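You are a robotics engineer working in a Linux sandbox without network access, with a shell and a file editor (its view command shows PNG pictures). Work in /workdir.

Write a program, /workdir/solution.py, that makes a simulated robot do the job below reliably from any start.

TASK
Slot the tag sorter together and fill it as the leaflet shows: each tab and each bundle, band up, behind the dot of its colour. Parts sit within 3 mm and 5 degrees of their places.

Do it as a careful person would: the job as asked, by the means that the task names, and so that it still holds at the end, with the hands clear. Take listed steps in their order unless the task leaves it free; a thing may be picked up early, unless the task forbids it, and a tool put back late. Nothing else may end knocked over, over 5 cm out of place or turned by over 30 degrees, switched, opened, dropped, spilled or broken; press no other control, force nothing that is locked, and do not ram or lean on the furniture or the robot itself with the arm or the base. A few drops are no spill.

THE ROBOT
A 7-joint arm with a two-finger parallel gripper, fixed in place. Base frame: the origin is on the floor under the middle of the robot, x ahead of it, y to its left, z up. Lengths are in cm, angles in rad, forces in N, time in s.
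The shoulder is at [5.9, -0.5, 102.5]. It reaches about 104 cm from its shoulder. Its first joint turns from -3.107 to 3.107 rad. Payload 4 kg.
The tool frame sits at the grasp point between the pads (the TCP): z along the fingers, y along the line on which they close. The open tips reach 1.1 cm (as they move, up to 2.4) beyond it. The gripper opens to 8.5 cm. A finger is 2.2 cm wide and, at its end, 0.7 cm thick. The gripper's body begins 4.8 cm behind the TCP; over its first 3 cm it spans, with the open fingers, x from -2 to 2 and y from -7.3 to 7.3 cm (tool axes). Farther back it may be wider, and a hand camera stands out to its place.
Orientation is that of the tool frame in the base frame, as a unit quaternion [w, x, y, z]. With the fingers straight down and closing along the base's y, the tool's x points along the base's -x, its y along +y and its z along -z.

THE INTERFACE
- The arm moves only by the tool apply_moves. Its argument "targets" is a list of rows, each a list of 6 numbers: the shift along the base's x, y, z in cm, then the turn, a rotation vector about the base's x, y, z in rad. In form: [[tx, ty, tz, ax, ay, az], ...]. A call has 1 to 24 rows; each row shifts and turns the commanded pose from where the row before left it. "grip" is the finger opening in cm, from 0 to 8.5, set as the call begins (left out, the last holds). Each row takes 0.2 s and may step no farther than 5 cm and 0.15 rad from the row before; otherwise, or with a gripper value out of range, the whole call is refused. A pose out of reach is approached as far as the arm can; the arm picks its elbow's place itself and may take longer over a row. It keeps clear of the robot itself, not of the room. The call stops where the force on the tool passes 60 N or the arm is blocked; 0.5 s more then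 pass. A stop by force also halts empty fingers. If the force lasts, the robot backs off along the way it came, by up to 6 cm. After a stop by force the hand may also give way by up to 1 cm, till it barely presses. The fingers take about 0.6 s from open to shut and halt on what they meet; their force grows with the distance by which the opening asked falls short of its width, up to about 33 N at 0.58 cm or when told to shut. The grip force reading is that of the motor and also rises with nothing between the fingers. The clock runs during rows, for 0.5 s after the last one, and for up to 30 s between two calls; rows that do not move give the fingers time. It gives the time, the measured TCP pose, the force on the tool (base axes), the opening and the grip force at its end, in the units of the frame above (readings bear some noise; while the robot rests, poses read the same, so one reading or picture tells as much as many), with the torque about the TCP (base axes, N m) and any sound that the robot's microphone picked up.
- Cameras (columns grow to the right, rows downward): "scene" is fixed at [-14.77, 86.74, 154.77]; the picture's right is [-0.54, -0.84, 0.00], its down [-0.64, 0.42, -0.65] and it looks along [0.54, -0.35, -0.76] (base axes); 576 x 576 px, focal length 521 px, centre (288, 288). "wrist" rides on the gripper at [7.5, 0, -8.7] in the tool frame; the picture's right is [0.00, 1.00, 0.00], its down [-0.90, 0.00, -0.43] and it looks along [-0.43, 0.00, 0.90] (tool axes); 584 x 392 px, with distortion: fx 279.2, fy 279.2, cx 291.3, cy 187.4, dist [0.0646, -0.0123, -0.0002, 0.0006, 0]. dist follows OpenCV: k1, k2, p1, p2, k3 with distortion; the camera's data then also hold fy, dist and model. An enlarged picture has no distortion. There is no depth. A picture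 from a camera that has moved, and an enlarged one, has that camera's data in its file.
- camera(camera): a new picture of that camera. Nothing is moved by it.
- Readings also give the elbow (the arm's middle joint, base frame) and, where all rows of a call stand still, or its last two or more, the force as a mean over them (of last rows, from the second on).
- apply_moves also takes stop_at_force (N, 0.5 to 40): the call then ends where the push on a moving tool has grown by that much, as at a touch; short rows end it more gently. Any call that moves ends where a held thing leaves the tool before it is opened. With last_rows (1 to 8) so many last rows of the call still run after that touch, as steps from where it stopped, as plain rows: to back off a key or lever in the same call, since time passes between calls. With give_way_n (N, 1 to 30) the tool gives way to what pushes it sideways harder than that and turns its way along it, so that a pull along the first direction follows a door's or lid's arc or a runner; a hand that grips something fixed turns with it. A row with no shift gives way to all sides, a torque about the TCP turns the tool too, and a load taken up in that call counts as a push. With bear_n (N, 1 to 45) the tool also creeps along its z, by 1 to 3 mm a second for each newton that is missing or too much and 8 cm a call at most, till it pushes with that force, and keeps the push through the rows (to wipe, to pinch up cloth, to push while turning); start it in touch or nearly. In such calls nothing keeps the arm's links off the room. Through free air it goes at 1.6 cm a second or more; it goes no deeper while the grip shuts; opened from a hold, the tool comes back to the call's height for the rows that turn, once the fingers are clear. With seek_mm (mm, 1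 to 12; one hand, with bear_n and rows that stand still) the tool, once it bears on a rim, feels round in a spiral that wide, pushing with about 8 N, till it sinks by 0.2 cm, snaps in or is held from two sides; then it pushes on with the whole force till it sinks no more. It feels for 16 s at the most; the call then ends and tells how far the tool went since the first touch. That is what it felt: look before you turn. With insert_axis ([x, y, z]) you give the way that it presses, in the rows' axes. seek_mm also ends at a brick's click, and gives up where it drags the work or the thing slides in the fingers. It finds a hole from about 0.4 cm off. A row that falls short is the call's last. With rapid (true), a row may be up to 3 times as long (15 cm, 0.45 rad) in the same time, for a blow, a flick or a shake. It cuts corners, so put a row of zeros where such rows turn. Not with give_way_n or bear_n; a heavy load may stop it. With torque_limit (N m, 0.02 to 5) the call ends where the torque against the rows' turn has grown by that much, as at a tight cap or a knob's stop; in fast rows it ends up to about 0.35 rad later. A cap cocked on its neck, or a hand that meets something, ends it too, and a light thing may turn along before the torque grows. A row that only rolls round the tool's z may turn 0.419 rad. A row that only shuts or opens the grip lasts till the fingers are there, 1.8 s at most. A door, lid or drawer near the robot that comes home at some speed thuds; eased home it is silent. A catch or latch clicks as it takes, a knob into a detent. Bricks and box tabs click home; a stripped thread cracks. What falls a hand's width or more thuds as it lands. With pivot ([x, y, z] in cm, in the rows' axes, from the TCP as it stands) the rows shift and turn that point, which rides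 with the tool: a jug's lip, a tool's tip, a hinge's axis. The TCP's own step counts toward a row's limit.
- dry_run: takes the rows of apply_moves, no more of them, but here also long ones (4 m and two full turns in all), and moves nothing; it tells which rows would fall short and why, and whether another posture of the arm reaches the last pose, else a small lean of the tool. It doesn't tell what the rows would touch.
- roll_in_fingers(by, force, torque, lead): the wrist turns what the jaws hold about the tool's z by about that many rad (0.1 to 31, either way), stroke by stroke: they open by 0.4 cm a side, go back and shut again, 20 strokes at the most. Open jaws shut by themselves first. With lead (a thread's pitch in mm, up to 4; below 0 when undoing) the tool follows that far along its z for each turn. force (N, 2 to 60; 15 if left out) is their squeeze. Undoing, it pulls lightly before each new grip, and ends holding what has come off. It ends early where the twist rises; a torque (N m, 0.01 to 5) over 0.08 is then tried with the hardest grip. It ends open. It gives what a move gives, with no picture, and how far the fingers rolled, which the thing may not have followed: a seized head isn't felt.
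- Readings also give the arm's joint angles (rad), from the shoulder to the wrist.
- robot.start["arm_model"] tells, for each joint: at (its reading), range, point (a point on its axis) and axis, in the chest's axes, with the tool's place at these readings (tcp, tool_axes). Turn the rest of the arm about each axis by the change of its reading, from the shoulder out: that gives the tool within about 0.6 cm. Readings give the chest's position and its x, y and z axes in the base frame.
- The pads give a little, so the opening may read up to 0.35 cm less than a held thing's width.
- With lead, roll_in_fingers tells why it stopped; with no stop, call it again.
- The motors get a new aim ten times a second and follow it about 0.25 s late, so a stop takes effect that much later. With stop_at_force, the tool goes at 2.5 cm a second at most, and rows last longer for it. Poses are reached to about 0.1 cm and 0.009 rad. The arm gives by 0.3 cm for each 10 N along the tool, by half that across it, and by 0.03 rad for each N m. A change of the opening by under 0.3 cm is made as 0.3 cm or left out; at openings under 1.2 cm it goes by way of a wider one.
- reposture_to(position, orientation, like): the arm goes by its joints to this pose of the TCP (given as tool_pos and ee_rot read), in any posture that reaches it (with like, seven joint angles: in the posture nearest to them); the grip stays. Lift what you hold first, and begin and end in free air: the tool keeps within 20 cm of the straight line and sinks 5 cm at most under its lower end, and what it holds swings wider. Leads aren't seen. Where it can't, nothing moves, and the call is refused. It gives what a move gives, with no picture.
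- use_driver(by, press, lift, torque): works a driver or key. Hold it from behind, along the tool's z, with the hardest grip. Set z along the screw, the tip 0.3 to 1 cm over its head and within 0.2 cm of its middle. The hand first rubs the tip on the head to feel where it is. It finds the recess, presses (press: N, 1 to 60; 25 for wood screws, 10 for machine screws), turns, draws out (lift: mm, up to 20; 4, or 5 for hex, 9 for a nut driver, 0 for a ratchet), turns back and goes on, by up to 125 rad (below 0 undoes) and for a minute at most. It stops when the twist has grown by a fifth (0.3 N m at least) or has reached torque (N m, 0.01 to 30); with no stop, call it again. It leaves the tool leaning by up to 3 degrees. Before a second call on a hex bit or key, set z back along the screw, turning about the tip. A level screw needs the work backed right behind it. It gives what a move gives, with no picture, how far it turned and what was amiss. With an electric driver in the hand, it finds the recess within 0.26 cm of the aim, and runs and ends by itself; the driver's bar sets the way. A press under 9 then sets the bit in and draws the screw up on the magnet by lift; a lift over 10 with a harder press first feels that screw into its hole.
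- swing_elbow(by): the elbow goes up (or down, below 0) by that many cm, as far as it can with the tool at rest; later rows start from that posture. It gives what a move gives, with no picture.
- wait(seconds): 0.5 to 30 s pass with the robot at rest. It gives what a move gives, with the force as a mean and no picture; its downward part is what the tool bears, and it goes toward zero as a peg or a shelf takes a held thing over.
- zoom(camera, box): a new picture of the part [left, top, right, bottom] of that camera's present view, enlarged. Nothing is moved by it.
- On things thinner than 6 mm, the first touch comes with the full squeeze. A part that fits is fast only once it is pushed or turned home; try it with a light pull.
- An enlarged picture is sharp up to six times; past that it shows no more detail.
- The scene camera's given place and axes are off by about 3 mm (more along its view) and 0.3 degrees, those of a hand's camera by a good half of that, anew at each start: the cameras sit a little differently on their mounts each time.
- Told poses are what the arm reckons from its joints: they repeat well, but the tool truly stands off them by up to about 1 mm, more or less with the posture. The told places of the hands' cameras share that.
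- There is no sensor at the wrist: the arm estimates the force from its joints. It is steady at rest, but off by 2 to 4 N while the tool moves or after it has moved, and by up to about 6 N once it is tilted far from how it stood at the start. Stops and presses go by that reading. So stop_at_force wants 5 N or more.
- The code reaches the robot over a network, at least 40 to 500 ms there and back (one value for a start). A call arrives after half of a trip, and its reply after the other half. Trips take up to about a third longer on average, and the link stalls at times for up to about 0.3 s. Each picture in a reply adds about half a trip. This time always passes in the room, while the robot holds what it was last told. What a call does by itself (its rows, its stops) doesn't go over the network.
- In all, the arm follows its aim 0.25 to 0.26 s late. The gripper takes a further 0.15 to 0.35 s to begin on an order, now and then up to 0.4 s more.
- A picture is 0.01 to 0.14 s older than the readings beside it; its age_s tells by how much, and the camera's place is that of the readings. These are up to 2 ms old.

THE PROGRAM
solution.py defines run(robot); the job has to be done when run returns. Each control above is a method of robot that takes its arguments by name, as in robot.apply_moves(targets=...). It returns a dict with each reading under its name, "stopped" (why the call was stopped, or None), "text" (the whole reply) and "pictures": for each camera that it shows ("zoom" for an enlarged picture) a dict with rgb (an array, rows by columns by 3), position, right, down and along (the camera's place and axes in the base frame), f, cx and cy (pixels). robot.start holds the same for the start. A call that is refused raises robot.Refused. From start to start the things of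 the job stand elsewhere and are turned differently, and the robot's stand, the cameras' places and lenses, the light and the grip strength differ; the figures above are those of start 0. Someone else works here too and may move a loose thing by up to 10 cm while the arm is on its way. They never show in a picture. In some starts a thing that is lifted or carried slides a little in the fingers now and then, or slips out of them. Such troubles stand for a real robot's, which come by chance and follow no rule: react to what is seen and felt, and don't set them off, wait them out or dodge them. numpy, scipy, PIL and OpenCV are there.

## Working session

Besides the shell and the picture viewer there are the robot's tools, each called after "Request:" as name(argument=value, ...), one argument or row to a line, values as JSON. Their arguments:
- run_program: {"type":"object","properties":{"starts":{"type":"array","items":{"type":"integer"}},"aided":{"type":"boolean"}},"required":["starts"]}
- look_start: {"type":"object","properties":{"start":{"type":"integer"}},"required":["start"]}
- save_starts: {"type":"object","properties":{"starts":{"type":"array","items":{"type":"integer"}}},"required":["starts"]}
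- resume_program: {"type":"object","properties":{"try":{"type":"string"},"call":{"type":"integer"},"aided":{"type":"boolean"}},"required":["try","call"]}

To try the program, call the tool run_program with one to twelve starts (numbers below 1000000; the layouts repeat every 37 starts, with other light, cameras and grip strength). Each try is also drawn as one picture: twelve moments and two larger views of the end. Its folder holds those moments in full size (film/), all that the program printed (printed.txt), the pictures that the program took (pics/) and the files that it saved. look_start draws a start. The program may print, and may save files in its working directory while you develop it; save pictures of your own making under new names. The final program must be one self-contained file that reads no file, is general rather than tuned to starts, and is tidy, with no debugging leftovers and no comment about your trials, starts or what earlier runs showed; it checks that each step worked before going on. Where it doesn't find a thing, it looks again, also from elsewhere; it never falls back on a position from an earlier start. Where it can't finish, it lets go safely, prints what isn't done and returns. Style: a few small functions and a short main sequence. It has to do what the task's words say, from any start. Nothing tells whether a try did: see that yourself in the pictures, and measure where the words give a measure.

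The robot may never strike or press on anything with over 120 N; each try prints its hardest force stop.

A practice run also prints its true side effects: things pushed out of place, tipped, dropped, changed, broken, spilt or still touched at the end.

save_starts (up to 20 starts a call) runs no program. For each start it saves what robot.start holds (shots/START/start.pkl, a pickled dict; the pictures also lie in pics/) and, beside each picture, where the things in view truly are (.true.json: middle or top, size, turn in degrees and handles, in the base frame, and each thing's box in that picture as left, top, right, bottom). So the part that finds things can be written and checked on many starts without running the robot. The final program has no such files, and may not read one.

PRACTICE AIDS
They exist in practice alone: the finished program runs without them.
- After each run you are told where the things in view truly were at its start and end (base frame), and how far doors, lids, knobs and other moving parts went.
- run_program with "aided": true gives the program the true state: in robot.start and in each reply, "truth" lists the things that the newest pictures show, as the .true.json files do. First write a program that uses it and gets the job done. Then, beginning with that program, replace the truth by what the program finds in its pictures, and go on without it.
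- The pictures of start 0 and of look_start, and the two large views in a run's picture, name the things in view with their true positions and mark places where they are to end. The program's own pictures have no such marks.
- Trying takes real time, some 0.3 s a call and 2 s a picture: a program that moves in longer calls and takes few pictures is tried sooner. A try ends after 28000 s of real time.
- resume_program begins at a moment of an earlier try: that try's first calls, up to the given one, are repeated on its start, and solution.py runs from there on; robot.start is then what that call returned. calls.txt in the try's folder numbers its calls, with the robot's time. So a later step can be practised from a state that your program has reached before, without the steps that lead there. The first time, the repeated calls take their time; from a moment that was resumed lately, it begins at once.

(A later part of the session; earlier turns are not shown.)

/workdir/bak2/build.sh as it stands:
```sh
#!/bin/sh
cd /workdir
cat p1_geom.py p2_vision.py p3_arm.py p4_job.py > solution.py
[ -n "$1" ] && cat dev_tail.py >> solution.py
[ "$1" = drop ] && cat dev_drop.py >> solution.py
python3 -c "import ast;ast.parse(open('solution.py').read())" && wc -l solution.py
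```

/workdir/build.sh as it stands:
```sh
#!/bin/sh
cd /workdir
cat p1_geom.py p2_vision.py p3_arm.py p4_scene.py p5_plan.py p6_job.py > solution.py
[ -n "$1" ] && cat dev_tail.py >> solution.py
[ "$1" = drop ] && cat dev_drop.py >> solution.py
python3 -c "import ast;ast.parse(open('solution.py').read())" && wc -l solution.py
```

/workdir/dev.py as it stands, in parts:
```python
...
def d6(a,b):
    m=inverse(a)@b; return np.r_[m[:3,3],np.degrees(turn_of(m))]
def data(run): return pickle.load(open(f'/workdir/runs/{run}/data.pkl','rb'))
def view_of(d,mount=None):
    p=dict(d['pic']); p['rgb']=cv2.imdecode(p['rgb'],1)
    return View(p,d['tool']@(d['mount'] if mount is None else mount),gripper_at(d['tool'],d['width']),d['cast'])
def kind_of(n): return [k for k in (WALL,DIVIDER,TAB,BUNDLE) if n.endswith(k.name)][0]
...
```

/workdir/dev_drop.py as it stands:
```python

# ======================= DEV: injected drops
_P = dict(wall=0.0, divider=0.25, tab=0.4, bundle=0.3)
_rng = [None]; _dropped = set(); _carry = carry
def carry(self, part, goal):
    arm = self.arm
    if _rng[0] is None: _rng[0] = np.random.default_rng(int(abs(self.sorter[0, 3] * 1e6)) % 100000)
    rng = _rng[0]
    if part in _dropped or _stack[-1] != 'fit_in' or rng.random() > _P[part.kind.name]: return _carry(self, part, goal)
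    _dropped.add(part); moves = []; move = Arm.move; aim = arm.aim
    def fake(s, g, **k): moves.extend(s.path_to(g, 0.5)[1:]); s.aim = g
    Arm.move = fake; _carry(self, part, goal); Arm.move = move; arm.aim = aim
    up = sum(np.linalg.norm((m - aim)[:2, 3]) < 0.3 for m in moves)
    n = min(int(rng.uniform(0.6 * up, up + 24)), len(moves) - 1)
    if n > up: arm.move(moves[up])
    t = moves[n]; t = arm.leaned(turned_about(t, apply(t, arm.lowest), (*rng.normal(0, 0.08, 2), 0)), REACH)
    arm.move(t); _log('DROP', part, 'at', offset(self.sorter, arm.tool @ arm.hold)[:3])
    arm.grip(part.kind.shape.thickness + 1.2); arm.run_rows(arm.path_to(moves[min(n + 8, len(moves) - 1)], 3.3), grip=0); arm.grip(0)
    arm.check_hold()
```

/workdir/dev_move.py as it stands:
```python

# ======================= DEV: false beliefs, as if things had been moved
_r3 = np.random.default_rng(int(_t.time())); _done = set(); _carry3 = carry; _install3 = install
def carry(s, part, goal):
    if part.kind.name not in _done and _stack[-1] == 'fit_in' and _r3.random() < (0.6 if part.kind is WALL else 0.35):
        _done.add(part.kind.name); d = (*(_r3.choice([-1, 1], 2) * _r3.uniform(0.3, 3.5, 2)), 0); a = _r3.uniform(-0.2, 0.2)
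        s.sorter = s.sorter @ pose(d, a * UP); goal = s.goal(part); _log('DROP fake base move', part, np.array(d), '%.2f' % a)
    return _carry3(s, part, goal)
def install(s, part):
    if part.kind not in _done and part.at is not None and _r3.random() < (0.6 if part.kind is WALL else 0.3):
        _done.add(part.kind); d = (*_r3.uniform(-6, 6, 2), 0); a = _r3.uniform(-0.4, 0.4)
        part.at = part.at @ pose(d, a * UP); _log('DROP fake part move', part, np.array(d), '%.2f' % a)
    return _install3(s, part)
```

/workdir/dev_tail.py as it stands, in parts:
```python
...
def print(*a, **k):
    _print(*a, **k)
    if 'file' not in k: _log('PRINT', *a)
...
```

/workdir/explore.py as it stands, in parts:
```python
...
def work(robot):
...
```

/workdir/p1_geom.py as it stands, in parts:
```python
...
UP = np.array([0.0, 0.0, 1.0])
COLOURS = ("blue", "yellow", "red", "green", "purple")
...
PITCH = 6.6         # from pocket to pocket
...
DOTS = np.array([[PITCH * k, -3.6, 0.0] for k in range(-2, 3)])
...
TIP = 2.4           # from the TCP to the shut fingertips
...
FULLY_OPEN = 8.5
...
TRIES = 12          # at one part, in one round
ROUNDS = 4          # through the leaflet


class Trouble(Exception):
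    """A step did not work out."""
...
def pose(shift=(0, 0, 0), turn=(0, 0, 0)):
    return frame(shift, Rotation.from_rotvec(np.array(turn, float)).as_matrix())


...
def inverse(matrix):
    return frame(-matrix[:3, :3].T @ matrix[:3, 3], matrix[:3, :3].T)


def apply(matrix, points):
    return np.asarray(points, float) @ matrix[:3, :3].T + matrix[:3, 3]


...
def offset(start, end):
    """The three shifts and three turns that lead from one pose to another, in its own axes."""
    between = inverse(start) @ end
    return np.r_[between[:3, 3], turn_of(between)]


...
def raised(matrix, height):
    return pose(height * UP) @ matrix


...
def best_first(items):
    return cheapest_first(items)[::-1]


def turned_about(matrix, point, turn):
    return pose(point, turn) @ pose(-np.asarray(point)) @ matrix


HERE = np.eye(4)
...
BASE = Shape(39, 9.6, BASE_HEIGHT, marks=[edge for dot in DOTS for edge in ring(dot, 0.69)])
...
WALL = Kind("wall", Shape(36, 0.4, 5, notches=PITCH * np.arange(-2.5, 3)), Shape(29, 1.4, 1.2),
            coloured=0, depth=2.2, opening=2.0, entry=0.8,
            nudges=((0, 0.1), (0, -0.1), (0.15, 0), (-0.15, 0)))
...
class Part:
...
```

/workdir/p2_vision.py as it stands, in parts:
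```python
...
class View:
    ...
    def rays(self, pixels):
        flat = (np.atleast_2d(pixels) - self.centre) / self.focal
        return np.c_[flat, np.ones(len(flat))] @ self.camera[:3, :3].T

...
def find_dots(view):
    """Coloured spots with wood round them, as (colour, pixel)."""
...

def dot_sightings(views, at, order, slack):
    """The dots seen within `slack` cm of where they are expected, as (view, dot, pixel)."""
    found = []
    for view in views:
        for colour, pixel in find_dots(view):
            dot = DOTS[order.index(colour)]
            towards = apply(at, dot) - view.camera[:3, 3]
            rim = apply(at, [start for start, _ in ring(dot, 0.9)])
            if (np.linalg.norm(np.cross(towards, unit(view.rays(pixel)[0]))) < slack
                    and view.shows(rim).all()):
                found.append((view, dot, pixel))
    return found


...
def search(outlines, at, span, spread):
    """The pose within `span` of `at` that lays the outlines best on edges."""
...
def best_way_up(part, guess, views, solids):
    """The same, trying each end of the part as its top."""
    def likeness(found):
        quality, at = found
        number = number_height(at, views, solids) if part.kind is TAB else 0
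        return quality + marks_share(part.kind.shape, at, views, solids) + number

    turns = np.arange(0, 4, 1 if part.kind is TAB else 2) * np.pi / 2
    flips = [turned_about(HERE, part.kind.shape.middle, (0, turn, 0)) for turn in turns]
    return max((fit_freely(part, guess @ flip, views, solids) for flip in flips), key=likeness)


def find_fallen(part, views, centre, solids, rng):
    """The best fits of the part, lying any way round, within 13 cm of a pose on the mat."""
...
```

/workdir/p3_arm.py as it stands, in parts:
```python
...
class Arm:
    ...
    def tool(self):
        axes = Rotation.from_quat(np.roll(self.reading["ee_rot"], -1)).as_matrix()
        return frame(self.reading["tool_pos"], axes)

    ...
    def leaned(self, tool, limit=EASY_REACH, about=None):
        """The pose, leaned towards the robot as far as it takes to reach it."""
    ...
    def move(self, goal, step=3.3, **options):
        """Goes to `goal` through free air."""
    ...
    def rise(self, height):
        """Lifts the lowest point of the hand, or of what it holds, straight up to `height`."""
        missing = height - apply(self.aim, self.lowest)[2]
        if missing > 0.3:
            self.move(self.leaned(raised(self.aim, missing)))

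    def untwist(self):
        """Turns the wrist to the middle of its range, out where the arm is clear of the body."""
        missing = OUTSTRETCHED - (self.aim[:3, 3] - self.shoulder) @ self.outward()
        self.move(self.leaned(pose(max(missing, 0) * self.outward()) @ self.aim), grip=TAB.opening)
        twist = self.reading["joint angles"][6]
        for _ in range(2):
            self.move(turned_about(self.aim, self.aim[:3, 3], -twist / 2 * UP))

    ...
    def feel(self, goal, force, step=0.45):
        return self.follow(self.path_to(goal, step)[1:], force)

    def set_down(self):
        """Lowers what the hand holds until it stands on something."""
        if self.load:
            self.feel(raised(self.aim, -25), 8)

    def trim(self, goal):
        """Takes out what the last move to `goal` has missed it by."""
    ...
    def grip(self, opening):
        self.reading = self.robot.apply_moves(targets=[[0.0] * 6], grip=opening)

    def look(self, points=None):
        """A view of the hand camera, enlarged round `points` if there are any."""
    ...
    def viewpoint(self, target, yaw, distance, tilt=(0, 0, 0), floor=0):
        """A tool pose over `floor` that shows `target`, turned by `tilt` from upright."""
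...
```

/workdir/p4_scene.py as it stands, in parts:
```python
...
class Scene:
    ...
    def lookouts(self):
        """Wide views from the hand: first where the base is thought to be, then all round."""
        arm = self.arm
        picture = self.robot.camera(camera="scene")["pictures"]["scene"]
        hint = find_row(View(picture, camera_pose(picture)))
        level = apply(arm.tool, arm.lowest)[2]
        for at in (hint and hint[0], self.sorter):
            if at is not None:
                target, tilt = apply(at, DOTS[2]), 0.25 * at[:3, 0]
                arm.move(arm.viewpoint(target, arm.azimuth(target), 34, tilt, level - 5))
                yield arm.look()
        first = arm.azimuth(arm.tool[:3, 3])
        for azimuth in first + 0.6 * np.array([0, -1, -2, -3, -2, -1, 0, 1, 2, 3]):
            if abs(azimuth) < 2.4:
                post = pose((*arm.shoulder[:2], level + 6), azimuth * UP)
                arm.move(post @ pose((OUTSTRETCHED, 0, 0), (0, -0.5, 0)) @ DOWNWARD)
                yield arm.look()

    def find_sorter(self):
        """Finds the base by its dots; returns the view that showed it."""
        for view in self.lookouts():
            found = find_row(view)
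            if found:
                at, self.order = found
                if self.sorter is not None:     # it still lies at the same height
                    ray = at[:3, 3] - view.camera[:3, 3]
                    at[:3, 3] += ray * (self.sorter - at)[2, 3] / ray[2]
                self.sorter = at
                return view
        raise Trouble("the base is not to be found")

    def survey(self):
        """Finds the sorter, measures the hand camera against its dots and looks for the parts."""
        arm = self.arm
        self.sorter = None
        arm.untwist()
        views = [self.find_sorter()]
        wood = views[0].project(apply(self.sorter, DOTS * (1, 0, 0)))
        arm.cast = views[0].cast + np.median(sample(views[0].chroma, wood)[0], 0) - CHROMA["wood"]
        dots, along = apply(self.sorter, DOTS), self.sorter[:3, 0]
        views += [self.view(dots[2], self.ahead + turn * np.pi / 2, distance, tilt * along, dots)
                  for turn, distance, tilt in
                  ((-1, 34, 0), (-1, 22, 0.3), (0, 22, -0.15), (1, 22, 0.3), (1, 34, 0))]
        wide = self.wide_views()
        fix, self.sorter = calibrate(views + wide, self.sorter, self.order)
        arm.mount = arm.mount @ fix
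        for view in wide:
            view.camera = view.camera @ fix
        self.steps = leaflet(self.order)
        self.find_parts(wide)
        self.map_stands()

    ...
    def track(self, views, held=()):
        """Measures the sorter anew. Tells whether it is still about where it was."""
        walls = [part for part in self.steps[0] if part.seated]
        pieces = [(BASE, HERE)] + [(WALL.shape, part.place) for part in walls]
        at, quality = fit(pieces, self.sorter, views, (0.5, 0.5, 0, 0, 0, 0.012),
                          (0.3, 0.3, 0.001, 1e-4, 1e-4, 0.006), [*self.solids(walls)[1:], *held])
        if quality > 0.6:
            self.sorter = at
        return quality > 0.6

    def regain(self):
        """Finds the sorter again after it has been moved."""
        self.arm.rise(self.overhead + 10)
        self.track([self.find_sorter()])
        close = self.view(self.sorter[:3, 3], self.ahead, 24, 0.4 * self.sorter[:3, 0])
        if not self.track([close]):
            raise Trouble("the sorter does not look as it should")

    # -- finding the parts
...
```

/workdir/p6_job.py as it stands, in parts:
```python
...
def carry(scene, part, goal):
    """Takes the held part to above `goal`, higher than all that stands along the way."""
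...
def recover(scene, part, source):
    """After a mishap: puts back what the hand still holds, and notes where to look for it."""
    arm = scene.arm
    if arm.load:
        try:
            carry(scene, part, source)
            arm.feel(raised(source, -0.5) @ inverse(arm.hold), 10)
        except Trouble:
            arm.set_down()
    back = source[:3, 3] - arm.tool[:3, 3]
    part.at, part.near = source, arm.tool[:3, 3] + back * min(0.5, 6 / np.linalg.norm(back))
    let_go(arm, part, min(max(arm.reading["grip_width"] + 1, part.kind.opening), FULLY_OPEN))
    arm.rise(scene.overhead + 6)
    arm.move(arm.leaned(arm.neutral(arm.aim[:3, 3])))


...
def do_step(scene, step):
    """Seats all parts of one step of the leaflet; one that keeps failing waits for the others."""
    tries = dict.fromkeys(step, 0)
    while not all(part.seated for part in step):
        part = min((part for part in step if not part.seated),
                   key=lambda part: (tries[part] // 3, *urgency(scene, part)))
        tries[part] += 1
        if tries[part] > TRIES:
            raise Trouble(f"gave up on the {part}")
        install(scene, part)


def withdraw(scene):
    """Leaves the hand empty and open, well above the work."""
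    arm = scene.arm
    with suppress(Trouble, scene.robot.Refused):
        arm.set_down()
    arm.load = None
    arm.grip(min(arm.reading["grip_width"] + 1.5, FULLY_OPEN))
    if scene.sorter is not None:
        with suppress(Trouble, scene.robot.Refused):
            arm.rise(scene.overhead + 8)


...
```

Request:
run_program(
  starts=[38,40,42],
)

```text
start 38: the program ran to its end; ended at 10022 s after 5020 calls; force stops 0; side effects: none; picture: runs/025_start38/film.png
truly, at the start (base frame, cm): long wall middle [50.5, 55.5, 77.1], turned -45.0 degrees; long wall middle [53.4, 58.3, 77.1], turned -45.0 degrees; divider middle [20.6, 60.7, 77.4], turned -45.0 degrees; divider middle [14.5, 66.8, 77.4], turned -45.0 degrees; divider middle [23.7, 63.8, 77.4], turned -45.0 degrees; divider middle [17.6, 69.9, 77.4], turned -45.0 degrees; divider middle [26.9, 66.9, 77.4], turned -45.0 degrees; divider middle [20.7, 73.0, 77.4], turned -45.0 degrees; blue size tab middle [42.8, 38.5, 76.6], turned -45.0 degrees; blue tag bundle middle [66.0, 23.2, 79.1], turned -45.0 degrees; yellow size tab middle [29.9, 50.2, 76.2], turned -38.0 degrees; yellow tag bundle middle [70.0, 27.2, 79.1], turned -45.0 degrees; red size tab middle [47.4, 34.0, 76.6], turned -45.0 degrees; red tag bundle middle [62.1, 19.2, 79.1], turned -45.0 degrees; green size tab middle [33.6, 47.7, 76.6], turned -45.0 degrees; green tag bundle middle [60.0, 29.3, 79.1], turned -45.0 degrees
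truly, at the end (base frame, cm): long wall middle [43.3, 48.5, 78.1], turned -46.0 degrees; long wall middle [46.0, 51.2, 78.1], turned -46.0 degrees; divider middle [33.2, 61.7, 79.2], turned -136.0 degrees; divider middle [42.4, 52.2, 79.2], turned -136.0 degrees; divider middle [37.8, 57.0, 79.2], turned -136.0 degrees; divider middle [51.6, 42.8, 79.2], turned -136.0 degrees; divider middle [47.0, 47.5, 79.2], turned -136.0 degrees; divider middle [56.2, 38.1, 79.2], turned -136.0 degrees; blue size tab middle [34.1, 58.0, 80.8], turned -46.0 degrees; blue tag bundle middle [37.9, 61.6, 80.9], turned -46.0 degrees; yellow size tab middle [38.7, 53.2, 80.8], turned -46.0 degrees; yellow tag bundle middle [70.5, 26.7, 79.1], turned -45.0 degrees; red size tab middle [43.3, 48.6, 80.8], turned -46.0 degrees; red tag bundle middle [57.6, 27.7, 79.1], turned -44.0 degrees; green size tab middle [47.9, 43.8, 80.8], turned -46.0 degrees; green tag bundle middle [59.8, 29.4, 79.1], turned -45.0 degrees
divider: the base is not to be found
divider: the base is not to be found
divider: it jams in its seat
divider: the base is not to be found
divider: the base is not to be found
divider: the base is not to be found
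divider: the base is not to be found
divider: the base is not to be found
divider: the base is not to be found
divider: the base is not to be found
divider: the base is not to be found
divider: the base is not to be found
divider: it jams in its seat
red bundle: the sorter does not look as it should
red bundle: the sorter does not look as it should
red bundle: the sorter does not look as it should
green bundle: the sorter does not look as it should
green bundle: the sorter does not look as it should
green bundle: the sorter does not look as it should
blue bundle: the sorter does not look as it should
blue bundle: it jams in its seat
blue bundle: it jams in its seat
yellow bundle: its seat does not look as it should
yellow bundle: the sorter does not look as it should
yellow bundle: the sorter does not look as it should
red bundle: the sorter does not look as it should
red bundle: the sorter does not look as it should
red bundle: its seat does not look as it should
green bundle: its seat does not look as it should
green bundle: the sorter does not look as it should
green bundle: the sorter does not look as it should
blue bundle: the sorter does not look as it should
blue bundle: the sorter does not look as it should
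Stopped: the sorter does not look as it should
red bundle: the sorter does not look as it should
red bundle: it slipped out of the fingers
Stopped: the sorter does not look as it should
Stopped: the sorter does not look as it should
Stopped: the sorter does not look as it should
Not in place: blue bundle, yellow bundle, red bundle, green bundle

start 40: the program ran to its end; ended at 16450 s after 8143 calls; force stops 0; side effects: divider on the floor; picture: runs/025_start40/film.png
truly, at the start (base frame, cm): long wall middle [39.9, 52.0, 77.1], turned -45.0 degrees; long wall middle [42.8, 54.8, 77.1], turned -45.0 degrees; divider middle [10.0, 57.1, 77.4], turned -45.0 degrees; divider middle [3.9, 63.3, 77.4], turned -45.0 degrees; divider middle [13.1, 60.2, 77.4], turned -45.0 degrees; divider middle [7.0, 66.4, 77.4], turned -45.0 degrees; divider middle [16.3, 63.4, 77.4], turned -45.0 degrees; divider middle [10.1, 69.5, 77.4], turned -45.0 degrees; blue size tab middle [32.2, 35.0, 76.6], turned -45.0 degrees; blue tag bundle middle [55.4, 19.7, 79.1], turned -45.0 degrees; yellow size tab middle [18.4, 48.8, 76.6], turned -45.0 degrees; yellow tag bundle middle [59.4, 23.6, 79.1], turned -45.0 degrees; red size tab middle [36.8, 30.4, 76.6], turned -45.0 degrees; red tag bundle middle [51.5, 15.7, 79.1], turned -45.0 degrees; green size tab middle [23.0, 44.2, 76.6], turned -45.0 degrees; green tag bundle middle [49.4, 25.7, 79.1], turned -45.0 degrees
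truly, at the end (base frame, cm): long wall middle [32.9, 45.0, 78.1], turned -45.0 degrees; long wall middle [35.6, 47.7, 78.1], turned -45.0 degrees; divider middle [-43.0, 91.0, 0.2], turned -115.0 degrees; divider middle [4.0, 63.1, 77.4], turned -45.0 degrees; divider middle [13.1, 60.3, 77.4], turned -45.0 degrees; divider middle [6.4, 67.0, 77.4], turned -45.0 degrees; divider middle [16.1, 63.5, 77.4], turned -45.0 degrees; divider middle [9.1, 70.6, 77.4], turned -45.0 degrees; blue size tab middle [32.2, 35.0, 76.6], turned -45.0 degrees; blue tag bundle middle [55.4, 19.7, 79.1], turned -45.0 degrees; yellow size tab middle [18.4, 48.8, 76.6], turned -45.0 degrees; yellow tag bundle middle [59.4, 23.7, 79.1], turned -45.0 degrees; red size tab middle [36.7, 30.4, 76.6], turned -45.0 degrees; red tag bundle middle [51.5, 15.7, 79.1], turned -45.0 degrees; green size tab middle [23.0, 44.2, 76.6], turned -45.0 degrees; green tag bundle middle [49.3, 25.8, 79.1], turned -45.0 degrees
e base is not to be found
divider: the base is not to be found
divider: the base is not to be found
divider: the base is not to be found
divider: the base is not to be found
divider: the base is not to be found
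divider: the base is not to be found
divider: the base is not to be found
divider: the base is not to be found
divider: the base is not to be found
divider: the base is not to be found
divider: the base is not to be found
divider: the base is not to be found
divider: the base is not to be found
divider: the base is not to be found
divider: the base is not to be found
divider: the base is not to be found
divider: the base is not to be found
divider: the base is not to be found
divider: the base is not to be found
divider: the base is not to be found
divider: the base is not to be found
divider: the base is not to be found
Stopped: the arm does not get there
divider: the base is not to be found
divider: the base is not to be found
divider: the base is not to be found
divider: the base is not to be found
divider: the base is not to be found
divider: the base is not to be found
divider: the base is not to be found
divider: the base is not to be found
divider: the base is not to be found
divider: the base is not to be found
divider: the base is not to be found
divider: the base is not to be found
Stopped: the base is not to be found
divider: the base is not to be found
divider: the base is not to be found
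divider: the base is not to be found
divider: the base is not to be found
divider: the base is not to be found
divider: the base is not to be found
divider: the base is not to be found
divider: the base is not to be found
divider: the base is not to be found
divider: the base is not to be found
divider: the base is not to be found
divider: the base is not to be found
Stopped: the base is not to be found
divider: the base is not to be found
divider: the base is not to be found
divider: the base is not to be found
divider: the base is not to be found
divider: the base is not to be found
divider: the base is not to be found
divider: the base is not to be found
divider: the base is not to be found
divider: the base is not to be found
divider: the base is not to be found
divider: the base is not to be found
divider: the base is not to be found
Stopped: the base is not to be found
Not in place: divider, divider, divider, divider, divider, blue tab, yellow tab, red tab, green tab, purple tab, blue bundle, yellow bundle, red bundle, green bundle, purple bundle

start 42: the program ran to its end; ended at 12929 s after 7207 calls; force stops 0; side effects: divider on the floor; divider on the floor; picture: runs/025_start42/film.png
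truly, at the start (base frame, cm): long wall middle [50.6, 41.4, 77.1], turned -45.0 degrees; long wall middle [53.4, 44.2, 77.1], turned -45.0 degrees; divider middle [20.6, 46.5, 77.4], turned -45.0 degrees; divider middle [14.5, 52.7, 77.4], turned -45.0 degrees; divider middle [23.7, 49.6, 77.4], turned -45.0 degrees; divider middle [17.6, 55.8, 77.4], turned -45.0 degrees; divider middle [26.9, 52.8, 77.4], turned -45.0 degrees; divider middle [20.7, 58.9, 77.4], turned -45.0 degrees; blue size tab middle [42.8, 24.4, 76.6], turned -45.0 degrees; blue tag bundle middle [66.0, 9.1, 79.1], turned -45.0 degrees; yellow size tab middle [29.0, 38.2, 76.6], turned -45.0 degrees; yellow tag bundle middle [70.0, 13.0, 79.1], turned -45.0 degrees; red size tab middle [47.4, 19.8, 76.6], turned -45.0 degrees; red tag bundle middle [62.1, 5.1, 79.1], turned -45.0 degrees; green size tab middle [33.6, 33.6, 76.6], turned -45.0 degrees; green tag bundle middle [60.0, 15.1, 79.1], turned -45.0 degrees
truly, at the end (base frame, cm): long wall middle [-7.9, 19.0, 5.2], turned -127.0 degrees; long wall middle [44.5, 44.1, 76.2], turned -45.0 degrees; divider middle [2.9, 31.5, 3.6], turned -77.0 degrees; divider middle [42.8, 58.5, 77.4], turned 54.0 degrees; divider middle [-0.6, 25.9, 3.5], turned -129.0 degrees; divider middle [28.0, 67.0, 74.8], turned 45.0 degrees; divider middle [69.7, 26.6, 77.4], turned -28.0 degrees; divider middle [21.2, 60.3, 77.4], turned -46.0 degrees; blue size tab middle [43.2, 24.9, 76.6], turned -46.0 degrees; blue tag bundle middle [65.8, 9.4, 79.1], turned -46.0 degrees; yellow size tab middle [30.1, 38.6, 76.6], turned -46.0 degrees; yellow tag bundle middle [69.9, 13.3, 79.1], turned -46.0 degrees; red size tab middle [47.6, 20.3, 76.6],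 turned -46.0 degrees; red tag bundle middle [61.8, 5.5, 79.1], turned -46.0 degrees; green size tab middle [34.6, 33.9, 76.6], turned -46.0 degrees; green tag bundle middle [59.9, 15.6, 79.1], turned -46.0 degrees
 not look as it should
divider: the sorter does not look as it should
divider: the sorter does not look as it should
divider: the sorter does not look as it should
divider: the sorter does not look as it should
divider: the sorter does not look as it should
divider: the sorter does not look as it should
divider: the sorter does not look as it should
divider: the sorter does not look as it should
divider: the sorter does not look as it should
divider: the sorter does not look as it should
divider: it slipped out of the fingers
divider: the sorter does not look as it should
divider: the sorter does not look as it should
divider: the sorter does not look as it should
divider: the sorter does not look as it should
divider: it slipped out of the fingers
divider: the sorter does not look as it should
divider: the sorter does not look as it should
divider: the sorter does not look as it should
divider: the sorter does not look as it should
divider: the sorter does not look as it should
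divider: the sorter does not look as it should
Stopped: gave up on the divider
divider: the fingers met something on their way round it
divider: the sorter does not look as it should
divider: the sorter does not look as it should
divider: the sorter does not look as it should
solution.py:1691: RuntimeWarning: invalid value encountered in arccos
  _log('REGRASP w %.1f open %.1f skew %.1f tilt %.0f->%.0f twist %.1f->%.1f' % (g.width, g.opening, np.linalg.norm(offset(at, p.at)[3:]), np.degrees(np.arccos(-t[2, 2])), np.degrees(np.arccos(-d[2, 2])), s.arm.twist(t), s.arm.twist(d)), 'area %.2f' % [a for a, h, _ in pinches(p.kind.shape) if h is g.hold][0], 'to', _where(s, p, spot))
divider: it slipped out of the fingers
divider: it is hemmed in
divider: the fingers cannot get at it
divider: it is hemmed in
divider: the sorter does not look as it should
divider: the sorter does not look as it should
divider: the sorter does not look as it should
divider: the sorter does not look as it should
divider: the fingers met something on their way round it
divider: it is hemmed in
divider: the fingers did not close on its faces
divider: it is hemmed in
divider: it slipped out of the fingers
Stopped: the sorter does not look as it should
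Stopped: the sorter does not look as it should
Stopped: the sorter does not look as it should
Not in place: divider, divider, divider, divider, blue tab, yellow tab, red tab, green tab, purple tab, blue bundle, yellow bundle, red bundle, green bundle, purple bundle
```

```bash
cd /workdir; ./build.sh; for s in 38 40 42; do echo "== $s"; grep -n -m1 -B2 -A22 "fake base" runs/025_start$s/log.txt | cut -c1-150 | sed 's/  */ /g'; done
```

```text
1616 solution.py
== 38
7- 85.6 fit measure pic 15 [-0. 0. 0. -0.08 0.01 -0. ] q 0.88
8- 95.9 took w 0.4 pitch -0 roll 0.0
9: 95.9 DROP fake base move wall [-2.86 1.12 0. ] -0.10
10- 103.0 fit see_hold pic 16 [ 0. 0.02 0.73 -0.01 -0.01 -0.02] q 0.92
11- 103.0 fit track pic 16 [-0.13 0.13 0. 0. 0. -0.08] q 0.46
12- 103.0 REGAIN
13- 105.8 FIND_SORTER
14- 111.3 fit track pic 17 [-0.1 -0.05 -0. -0. 0. -0.06] q 0.96
15- 114.8 fit track pic 18 [-0.07 -0. -0. -0. -0. 0.14] q 0.96
16- 122.9 fit see_hold pic 19 [-0.01 0.02 0.72 -0.01 -0.01 -0.02] q 0.89
17- 122.9 fit track pic 19 [ 0.04 -0.03 -0. -0. -0. 0.05] q 0.99
18- 125.1 trim [-0. -0.05 0.07 0.16 -0.14 0.1 ]
19- 127.5 rows ['push_home', 'feel'] stopped in row 6: the force on the tool left [-0.02 -0.01 0.78] F [0.3, 1.3, 2.3] w 0.4
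20- 127.5 push True [ 0.03 -0.01 -0.02 0.1 -0.01 -0.1 ]
21- 135.0 fit track pic 20 [-0.01 0.06 -0. -0. 0. 0.05] q 1.00
22- 135.0 fit confirm pic 20 [-0. -0.02 -0. -0.13 -0.07 -0.08] q 0.95
23- 135.0 INSTALL wall
24- 142.9 fit measure pic 22 [-0.04 -0.03 -0.06 -0.25 0.01 0.04] q 0.97
25- 142.9 fit measure pic 22 [ 0. -0. -0. -0.3 0.04 -0.02] q 0.98
26- 153.4 took w 0.4 pitch 10 roll 3.5
27- 161.1 fit see_hold pic 23 [ 0.01 0.02 0.79 0.03 -0.01 -0.05] q 0.90
28- 161.1 fit track pic 23 [-0.01 -0.02 -0. -0. -0. -0.15] q 0.98
29- 163.3 trim [ 0. 0.01 0.02 -0.22 -0.26 0.19]
30- 165.5 rows ['push_home', 'feel'] stopped in row 6: the force on the tool left [-0.18 0.01 1.11] F [-0.2, 0.4, 3.4] w 0.4
31- 171.1 rows ['push_home', 'feel'] None left [-0.15 -0.04 0.78] F [-0.6, -2.7, 13.3] w 0.4
== 40
8- 87.0 fit measure pic 15 [-0.02 -0.01 -0.04 -0.9 0.01 0.03] q 0.98
9- 97.5 took w 0.41 pitch -0 roll -0.0
10: 97.5 DROP fake base move wall [-2.2 -2.37 0. ] 0.13
11- 105.8 fit see_hold pic 16 [ 0.02 0.01 0.72 -0. -0.01 0.05] q 0.99
12- 105.8 fit track pic 16 [-0.08 0.42 0. 0. 0. -0.02] q 0.34
13- 105.8 REGAIN
14- 108.6 FIND_SORTER
15- 117.6 fit track pic 18 [ 0.01 -0.05 -0. -0. 0. -0.18] q 0.97
16- 121.2 fit track pic 19 [ 0.01 -0.02 -0. -0. 0. 0.13] q 0.96
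17- 130.9 fit see_hold pic 20 [ 0.01 0.01 0.7 -0.02 -0.01 0.06] q 0.87
18- 130.9 fit track pic 20 [-0.01 0.09 -0. -0. -0. -0.11] q 0.90
19- 133.1 trim [-0.03 -0. 0.05 -0.08 -0.22 0.17]
20- 135.5 rows ['push_home', 'feel'] stopped in row 6: the force on the tool left [0.03 0.01 0.72] F [-0.4, -1.6, 0.1] w 0.41
21- 135.5 push True [-0.03 0.01 -0.08 -0.08 0.22 0.09]
22- 143.3 fit track pic 21 [-0. -0.09 -0. -0. 0. 0.15] q 0.96
23- 143.3 fit confirm pic 21 [ 0.05 -0.08 -0. 0.09 -0.03 -0. ] q 0.91
24- 143.3 DROP fake part move wall [-0.36 2.28 0. ] -0.30
25- 143.3 INSTALL wall
26- 152.4 fit measure pic 23 [ 0.34 -0.62 0.14 -0.03 -0. 0.02] q 0.29
27- 152.4 fit measure pic 23 [ 0. -0.14 0.04 0.01 -0.05 -0.32] q 0.38
28- 182.0 HUNT wall at [0.37 9.66] pic 29 -> wide [0.77 0.73 0.72] last [0.4 0.4]
29- 182.0 WIDE_VIEWS
30- 238.6 fit track pic 37 [-0.03 0.07 -0. -0. -0. -0.15] q 0.87
31- 238.6 found wal(0.0,12.0,3.2) div(-24.8,-9.5,3.8) div(-24.8,-5.1,3.8) div(-33.4,-9.6,3.8) div(-24.8,-0.7,3.8) div(-33.4,-5.1,3.8) div(-33.5,-0.8
32- 251.7 fit measure pic 39 [-0.03 -0.01 -0.07 -0.18 0. 0.07] q 0.96
== 42
7- 71.3 fit measure pic 15 [ 0. 0. 0. 0.08 -0.18 0.02] q 0.99
8- 79.5 took w 0.4 pitch 0 roll 0.1
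9: 79.5 DROP fake base move wall [-2.2 -2.37 0. ] 0.13
10- 87.4 fit see_hold pic 16 [0.02 0.02 0.66 0. 0.02 0.01] q 0.93
11- 87.4 fit track pic 16 [-0.09 -0.37 -0. -0. -0. 0.03] q 0.49
12- 87.4 REGAIN
13- 90.3 FIND_SORTER
14- 97.8 fit track pic 18 [-0. -0.05 0. -0. -0. 0.01] q 0.96
15- 100.4 fit track pic 19 [-0.03 -0.03 0. -0. 0. 0.02] q 0.97
16- 107.6 fit see_hold pic 20 [-0. 0.01 0.32 0. 0. 0.01] q 0.95
17- 107.6 fit track pic 20 [ 0.01 -0.01 -0. -0. -0. 0.05] q 0.95
18- 109.2 trim [ 0.01 -0.02 0.02 -0.11 0.01 0.12]
19- 111.0 rows ['push_home', 'feel'] stopped in row 6: the force on the tool left [-0.08 -0.03 1.14] F [-0.1, -0.1, 0.1] w 0.4
20- 115.1 rows ['fit_in', 'push_home'] None left [0.09 0.01 0.23] F [-2.2, 0.6, 3.8] w 0.4
21- 116.6 rows ['push_home', 'feel'] stopped in row 2: the force on the tool left [ 0. -0.04 0.86] F [-0.6, -0.9, 0.7] w 0.4
22- 116.6 push True [-0. -0.04 0.06 -0.02 -0.22 -0.12]
23- 122.7 fit track pic 21 [ 0.02 0.08 -0. -0. -0. 0.01] q 1.00
24- 122.7 fit confirm pic 21 [-0.02 -0.02 0. -0.13 0.04 -0.19] q 0.97
25- 122.7 DROP fake part move wall [-0.36 2.28 0. ] -0.30
26- 122.7 INSTALL wall
27- 128.7 fit measure pic 23 [ 0.37 -0.25 0.31 -0.24 0. -0.49] q 0.36
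28- 128.7 fit measure pic 23 [ 0. -0.02 0.01 -0.44 -0.03 -0.11] q 0.36
29- 198.5 HUNT wall at [0.38 9.69] pic 35 -> uvz [ 6.63 11.99 2.49] up [ 0. -0. 1.] wide [0.83 0.71 0.7 ] last [0.4 0.4]
30- 212.7 took w 0.4 pitch -0 roll -0.3
31- 219.3 fit see_hold pic 36 [-0. 0.02 0.7 -0.01 -0.01 0. ] q 0.88
```

```bash
cd /workdir && du -sh runs/025* ; for s in 38 40; do echo "== $s"; grep -n -m1 -A9 "fake base move divider" runs/025_start$s/log.txt | cut -c1-150 | sed 's/  */ /g'; done; grep -n -m1 -B14 "PRINT red bundle: the sorter" runs/025_start38/log.txt | cut -c1-150 | sed 's/  */ /g'; for s in 32 14 16 34 36; do grep -m1 found runs/024_start$s/log.txt | tr ' ' '\n' | sed 's/^\(...\)(/\1(/' | grep -E ',1\.[345]\)' | tr '\n' ' '; done
```

```text
747M	runs/025_start38
1.3G	runs/025_start40
1.2G	runs/025_start42
== 38
52: 321.1 DROP fake base move divider [ 1.52 -0.45 0. ] 0.04
53- 329.4 fit see_hold pic 43 [-0.01 0.02 0.41 -0.03 0. -0.13] q 0.74
54- 329.4 fit track pic 43 [-0.05 0.25 -0. -0. -0. -0.13] q 0.60
55- 331.4 trim [ 0.02 0.02 0.05 -0.28 0. 0.18]
56- 333.6 rows ['push_home', 'feel'] stopped in row 6: the force on the tool left [-0.17 0.01 4.88] F [1.4, 1.1, 1.8] w 0.4
57- 337.9 rows ['fit_in', 'push_home'] None left [0.05 0.02 0.5 ] F [2.6, 2.1, 6.8] w 0.4
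58- 340.7 rows ['push_home', 'feel'] stopped in row 4: the force on the tool left [-0.12 0. 4.86] F [-0.2, 1.8, 1.6] w 0.4
59- 340.7 push False [ 0.12 -0.02 4.06 0.23 0.02 -0.08]
60- 343.8 fit see_hold pic 44 [ 0. 0.01 0.65 0. -0.28 -0.02] q 0.99
61- 343.8 fit track pic 44 [ 0.1 0.09 -0. 0. -0. -0.71] q 0.63
== 40
61: 437.3 DROP fake base move divider [ 1.71 -2.99 0. ] -0.18
62- 447.4 fit see_hold pic 60 [-0. 0. 0.82 -0.02 0.01 -0.03] q 0.86
63- 447.4 fit track pic 60 [-0.03 -0.04 -0. -0. 0. 0.27] q 0.54
64- 447.4 REGAIN
65- 450.9 FIND_SORTER
66- 506.0 PRINT divider: the base is not to be found
67- 506.0 RECOVER divider
68- 515.9 rows ['recover', 'feel'] stopped in row 19: the force on the tool left [0. 0. 0.57] F [1.4, 0.3, -0.4] w 0.41
69- 599.5 HUNT divider at [-24.8 -5.09] pic 83 -> uvz [-16.57 0.09 4.52] up [0. 0. 1.] wide [0.89 0.88 0.87] last [0.45 0.35]
70- 599.5 INSTALL divider
496-4310.4 push True [ 0.02 -0.07 -0.04 -0.23 0.06 0.06]
497-4316.5 fit track pic 559 [-0. -0.01 -0. -0. 0. 0.06] q 0.92
498-4316.5 fit confirm pic 559 [ 0.01 -0.09 -0. -0.25 0.05 -0.04] q 0.95
499-4316.5 INSTALL red bundle
500-4324.4 fit measure pic 561 [ 0.01 -0.02 0.06 -0.53 0.05 0.47] q 0.82
501-4324.4 fit measure pic 561 [ 0. 0. 0. -0.05 0.02 -0.02] q 0.87
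502-4334.2 took w 2.0 pitch 0 roll 0.1
503-4334.2 DROP fake base move red bundle [-2.49 -2.23 0. ] 0.01
504-4343.2 fit see_hold pic 562 [-0.01 0.01 0.23 -0.09 0.05 -0.1 ] q 0.97
505-4343.2 fit track pic 562 [-0.4 -0.11 -0. -0. 0. -0.35] q 0.40
506-4343.2 REGAIN
507-4345.9 FIND_SORTER
508-4360.2 fit track pic 565 [ 0.09 -0.65 0. -0. 0. 0.33] q 0.65
509-4364.6 fit track pic 566 [-0.14 -0.19 -0. -0. -0. -0.05] q 0.55
510:4364.6 PRINT red bundle: the sorter does not look as it should
blu(4.8,-8.0,1.4) gre(-4.7,-7.6,1.3) gre(-8.0,-7.6,1.3) yel(-14.9,-10.9,1.4) yel(-10.9,-11.1,1.4) 
```

```bash
cd /workdir && cat > tmp/t1.py <<'E'
import glob,re,numpy as np,collections
Q=collections.defaultdict(list)
for f in glob.glob('runs/01[5-6]_*/log.txt')+glob.glob('runs/02[0-4]_*/log.txt'):
    cur='';prev=''
    for l in open(f):
        if 'INSTALL' in l: cur=l.split()[-1]
        if 'INSPECT_ALL' in l: cur='all'
        m=re.search(r'fit (\w+) pic (\d+) .* q ([\d.]+)',l)
        if m:
            if m[1]=='track': Q[cur,'held' if prev=='see_hold' else 'free'].append((float(m[3]),f[5:-8],m[2]))
            prev=m[1]
for k,v in sorted(Q.items()):
    v.sort(); print(k,len(v),np.percentile([x[0] for x in v],[1,5,50]).round(2),v[:4])
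E
python3 tmp/t1.py; echo; for s in 38 40 42; do grep -A2 "fake base" runs/025_start$s/log.txt | grep "track" | sed 's/  */ /g' | cut -c1-90; done
```

```text
('all', 'free') 25 [0.92 0.92 0.94] [(0.92, '021_start23', '372'), (0.92, '024_start44', '91'), (0.93, '016_start15', '91'), (0.93, '024_start32', '115')]
('bundle', 'free') 140 [0.84 0.88 0.92] [(0.83, '024_start44', '85'), (0.84, '024_start36', '133'), (0.85, '024_start32', '101'), (0.86, '016_start1', '77')]
('bundle', 'held') 138 [0.8  0.87 0.94] [(0.8, '016_start6', '68'), (0.8, '024_start44', '68'), (0.81, '015_start9', '74'), (0.83, '024_start32', '96')]
('divider', 'free') 221 [0.88 0.91 0.95] [(0.87, '020_start23', '45'), (0.87, '020_start23', '83'), (0.88, '020_start23', '53'), (0.88, '021_start23', '80')]
('divider', 'held') 218 [0.79 0.8  0.85] [(0.7, '016_start3', '24'), (0.79, '020_start28', '203'), (0.79, '021_start29', '88'), (0.79, '024_start32', '32')]
('tab', 'free') 146 [0.83 0.87 0.94] [(0.82, '021_start26', '121'), (0.82, '021_start26', '135'), (0.85, '021_start26', '103'), (0.85, '021_start26', '161')]
('tab', 'held') 146 [0.84 0.89 0.97] [(0.79, '016_start6', '64'), (0.84, '020_start23', '335'), (0.84, '021_start26', '134'), (0.85, '024_start14', '64')]
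('wall', 'free') 76 [0.88 0.91 0.98] [(0.87, '016_start6', '21'), (0.89, '020_start26', '24'), (0.9, '016_start12', '21'), (0.9, '021_start26', '21')]
('wall', 'held') 96 [0.81 0.82 0.96] [(0.81, '015_start2', '16'), (0.81, '016_start11', '16'), (0.81, '020_start23', '16'), (0.81, '021_start29', '16')]

 103.0 fit track pic 16 [-0.13 0.13 0. 0. 0. -0.08] q 0.46
 329.4 fit track pic 43 [-0.05 0.25 -0. -0. -0. -0.13] q 0.60
4343.2 fit track pic 562 [-0.4 -0.11 -0. -0. 0. -0.35] q 0.40
 105.8 fit track pic 16 [-0.08 0.42 0. 0. 0. -0.02] q 0.34
 447.4 fit track pic 60 [-0.03 -0.04 -0. -0. 0. 0.27] q 0.54
 87.4 fit track pic 16 [-0.09 -0.37 -0. -0. -0. 0.03] q 0.49
 550.8 fit track pic 78 [-0.03 0.14 -0. -0. -0. -0.25] q 0.51
```

```bash
cd /workdir && python3 - <<'E'
def sub(f,a,b):
    s=open(f).read(); assert s.count(a)==1,(f,a,s.count(a)); open(f,'w').write(s.replace(a,b))
g,v,a,s4,j='p1_geom.py','p2_vision.py','p3_arm.py','p4_scene.py','p6_job.py'
sub(g,'ROUNDS = 4          # through the leaflet\n','ROUNDS = 3          # through the leaflet\nPATIENCE = 4000     # seconds, after which no new try is begun\n')
sub(v,'def dot_sightings(','''def find_again(views, order, level):
    """The sorter's pose, at a known height, that the most dots in the views agree on."""
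    dots, spots, found = [], [], []
    for view in views:
        eye = view.camera[:3, 3]
        for colour, pixel in find_dots(view):
            ray = view.rays(pixel)[0]
            dots.append(DOTS[order.index(colour)])
            spots.append(eye + ray * (level - eye[2]) / ray[2])
    for (dot, spot), (far_dot, far_spot) in itertools.permutations(zip(dots, spots), 2):
        if far_dot[0] - dot[0] > 1.5 * PITCH:
            yaw = np.arctan2(*(far_spot - spot)[1::-1])
            at = pose((spot + far_spot) / 2, yaw * UP) @ pose(-(dot + far_dot) / 2)
            found.append((np.sum(np.linalg.norm(apply(at, dots) - spots, axis=1) < 0.3), at))
    return best_first(found)[0][1] if found else None


def dot_sightings(''')
sub(v,'''    """The same, trying each end of the part as its top."""''','''    """The same, trying each end of the part as its top, and a wall shifted by whole notches."""''')
sub(v,'''    flips = [turned_about(HERE, part.kind.shape.middle, (0, turn, 0)) for turn in turns]
''','''    shifts = DOTS[:, 0] if part.kind is WALL else [0]
    flips = [turned_about(pose((shift, 0, 0)), part.kind.shape.middle, (0, turn, 0))
             for turn in turns for shift in shifts]
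''')
sub(a,'''    def set_down(self):
        """Lowers what the hand holds until it stands on something."""
        if self.load:
            self.feel(raised(self.aim, -25), 8)

''','')
sub(s4,'''        level = apply(arm.tool, arm.lowest)[2]
        for at in (hint and hint[0], self.sorter):
            if at is not None:
                target, tilt = apply(at, DOTS[2]), 0.25 * at[:3, 0]
                arm.move(arm.viewpoint(target, arm.azimuth(target), 34, tilt, level - 5))
                yield arm.look()
        first = arm.azimuth(arm.tool[:3, 3])
        for azimuth in first + 0.6 * np.array([0, -1, -2, -3, -2, -1, 0, 1, 2, 3]):
            if abs(azimuth) < 2.4:
                post = pose((*arm.shoulder[:2], level + 6), azimuth * UP)
''','''        level = self.robot.start["tool_pos"][2] - TIP
        if hint:
            target, tilt = apply(hint[0], DOTS[2]), 0.25 * hint[0][:3, 0]
            arm.move(arm.viewpoint(target, arm.azimuth(target), 34, tilt, level - 5))
            yield arm.look()
        first = arm.azimuth(arm.tool[:3, 3])
        for azimuth in first + 0.6 * np.array([0, -1, -2, -3, -2, -1, 0, 1, 2, 3, 2, 1, 0]):
            if abs(azimuth) < 2.4:
                post = pose((*arm.shoulder[:2], level + 6), azimuth * UP)
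''')
sub(s4,'''"""Wide views from the hand: first where the base is thought to be, then all round."""''','''"""Wide views from the hand: first where the scene camera sees the base, then all round."""''')
sub(s4,'''                at, self.order = found
                if self.sorter is not None:     # it still lies at the same height
                    ray = at[:3, 3] - view.camera[:3, 3]
                    at[:3, 3] += ray * (self.sorter - at)[2, 3] / ray[2]
                self.sorter = at
''','''                self.sorter, self.order = found
''')
sub(s4,'''        self.sorter = None
        arm.untwist()
''','''        arm.untwist()
''')
sub(s4,'''        if quality > 0.6:
            self.sorter = at
        return quality > 0.6
''','''        if quality < 0.72:
            return False
        self.sorter = at
        return True
''')
sub(s4,'''        self.arm.rise(self.overhead + 10)
        self.track([self.find_sorter()])
        close = self.view(self.sorter[:3, 3], self.ahead, 24, 0.4 * self.sorter[:3, 0])
        if not self.track([close]):
            raise Trouble("the sorter does not look as it should")
''','''        arm, old = self.arm, self.sorter
        for tilt, distance in ((0.35, 28), (0.15, 36), (0.45, 36)):
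            views = [self.view(apply(old, DOTS[k]), self.ahead, distance, tilt * old[:3, 0])
                     for k in (0, 2, 4)]
            found = find_again(views, self.order, old[2, 3])
            if found is not None:
                self.sorter = found
                if self.track(views):
                    return
                self.sorter = old
        raise Trouble("the sorter does not look as it should")
''')
sub(s4,'        arm, old = self.arm, self.sorter\n','        old = self.sorter\n')
sub(j,'''        try:
            carry(scene, part, source)
            arm.feel(raised(source, -0.5) @ inverse(arm.hold), 10)
        except Trouble:
            arm.set_down()
''','''        carry(scene, part, source)
        arm.feel(raised(source, -0.5) @ inverse(arm.hold), 10)
''')
sub(j,'''    if tries[part] > TRIES:''','''    if tries[part] > TRIES or scene.arm.reading["time_s"] > PATIENCE:''')
sub(j,'''    """Leaves the hand empty and open, well above the work."""
    arm = scene.arm
    with suppress(Trouble, scene.robot.Refused):
        arm.set_down()
    arm.load = None
    arm.grip(min(arm.reading["grip_width"] + 1.5, FULLY_OPEN))
    if scene.sorter is not None:
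        with suppress(Trouble, scene.robot.Refused):
            arm.rise(scene.overhead + 8)
''','''    """Puts what the hand may still hold on the mat behind the sorter, and leaves it high up."""
    arm = scene.arm
    with suppress(Trouble, scene.robot.Refused):
        if arm.load:
            arm.rise(scene.overhead)
            aside = apply(scene.mat, (0, 10, 0)) - apply(arm.aim, arm.lowest)
            arm.move(arm.leaned(pose(aside * (1, 1, 0)) @ arm.aim))
            arm.feel(raised(arm.aim, aside[2] - 1), 8)
            arm.load = None
        arm.grip(min(arm.reading["grip_width"] + 1.5, FULLY_OPEN))
        if scene.sorter is not None:
            arm.rise(scene.overhead + 8)
''')
E
./build.sh; awk 'length>100{print FILENAME": "FNR": "length}' p[1-6]_*.py
cat > tmp/w1.py <<'E'
__name__='x'; exec(open('dev.py').read())
r,i=sys.argv[1],int(sys.argv[2]); D=data(r)[:700]; d=D[i]
mat=raised([x for x in D if x['parts'] and x['parts'][0][1] is not None][0]['sorter'],-1.8)
views=[view_of(x) for x in D[i-5:i+1]]; part=Part(WALL,HERE)
solids=[(BASE,d['sorter'])]+[(kind_of(m).shape,at) for m,at,se in d['parts'] if at is not None and (m!='wall' or se)]
t=time.process_time(); R=find_fallen(part,views,mat@pose((.4,9.7,0)),solids,np.random.default_rng(0))
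for q,at in R: print(r,'%.2f'%q,offset(mat,at)[:3],at[2,:3],'%.0fs'%(time.process_time()-t))
del views
if r.endswith('40'): S=D[57]['sorter']; sets=[[61],[61,62,63]]
else: sys.exit()
for ks in sets:
    at=find_again([view_of(D[k]) for k in ks],list(COLOURS),S[2,3]); print(ks,None if at is None else d6(S,at))
E
(timeout 500 python3 tmp/w1.py 025_start40 29; timeout 500 python3 tmp/w1.py 025_start42 29)
```

```text
1632 solution.py
025_start40 0.90 [ 0.01 11.98  4.93] [ 0. -0.  1.] 52s
025_start40 0.90 [ 0.01 11.99  4.93] [ 0. -0.  1.] 52s
025_start40 0.71 [-1.87 11.98 -0.09] [-0.  0. -1.] 52s
[61] [ 0.07 -0.   -0.    0.    0.   -0.1 ]
[61, 62, 63] [ 0.05  0.01 -0.    0.    0.   -0.02]
025_start42 0.94 [ 0.03 11.98  5.03] [-0. -0.  1.] 54s
025_start42 0.94 [ 0.03 11.98  5.02] [-0. -0.  1.] 54s
025_start42 0.94 [ 0.03 11.98  5.02] [0. 0. 1.] 54s
```

```bash
cd /workdir && rm -rf runs/025_*/data.pkl runs/025_*/pics; df -h . | tail -1; sed -i 's/_r3 = np.random.default_rng(int(_t.time()))/PATIENCE = 2000; _r3 = np.random.default_rng()/' dev_move.py; echo "PATIENCE = 3000" >> dev_drop.py; ./build.sh dev && cat dev_move.py >> solution.py
```

```text
/dev/vda        252G  7.7G   74G  10% /
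1737 solution.py
```

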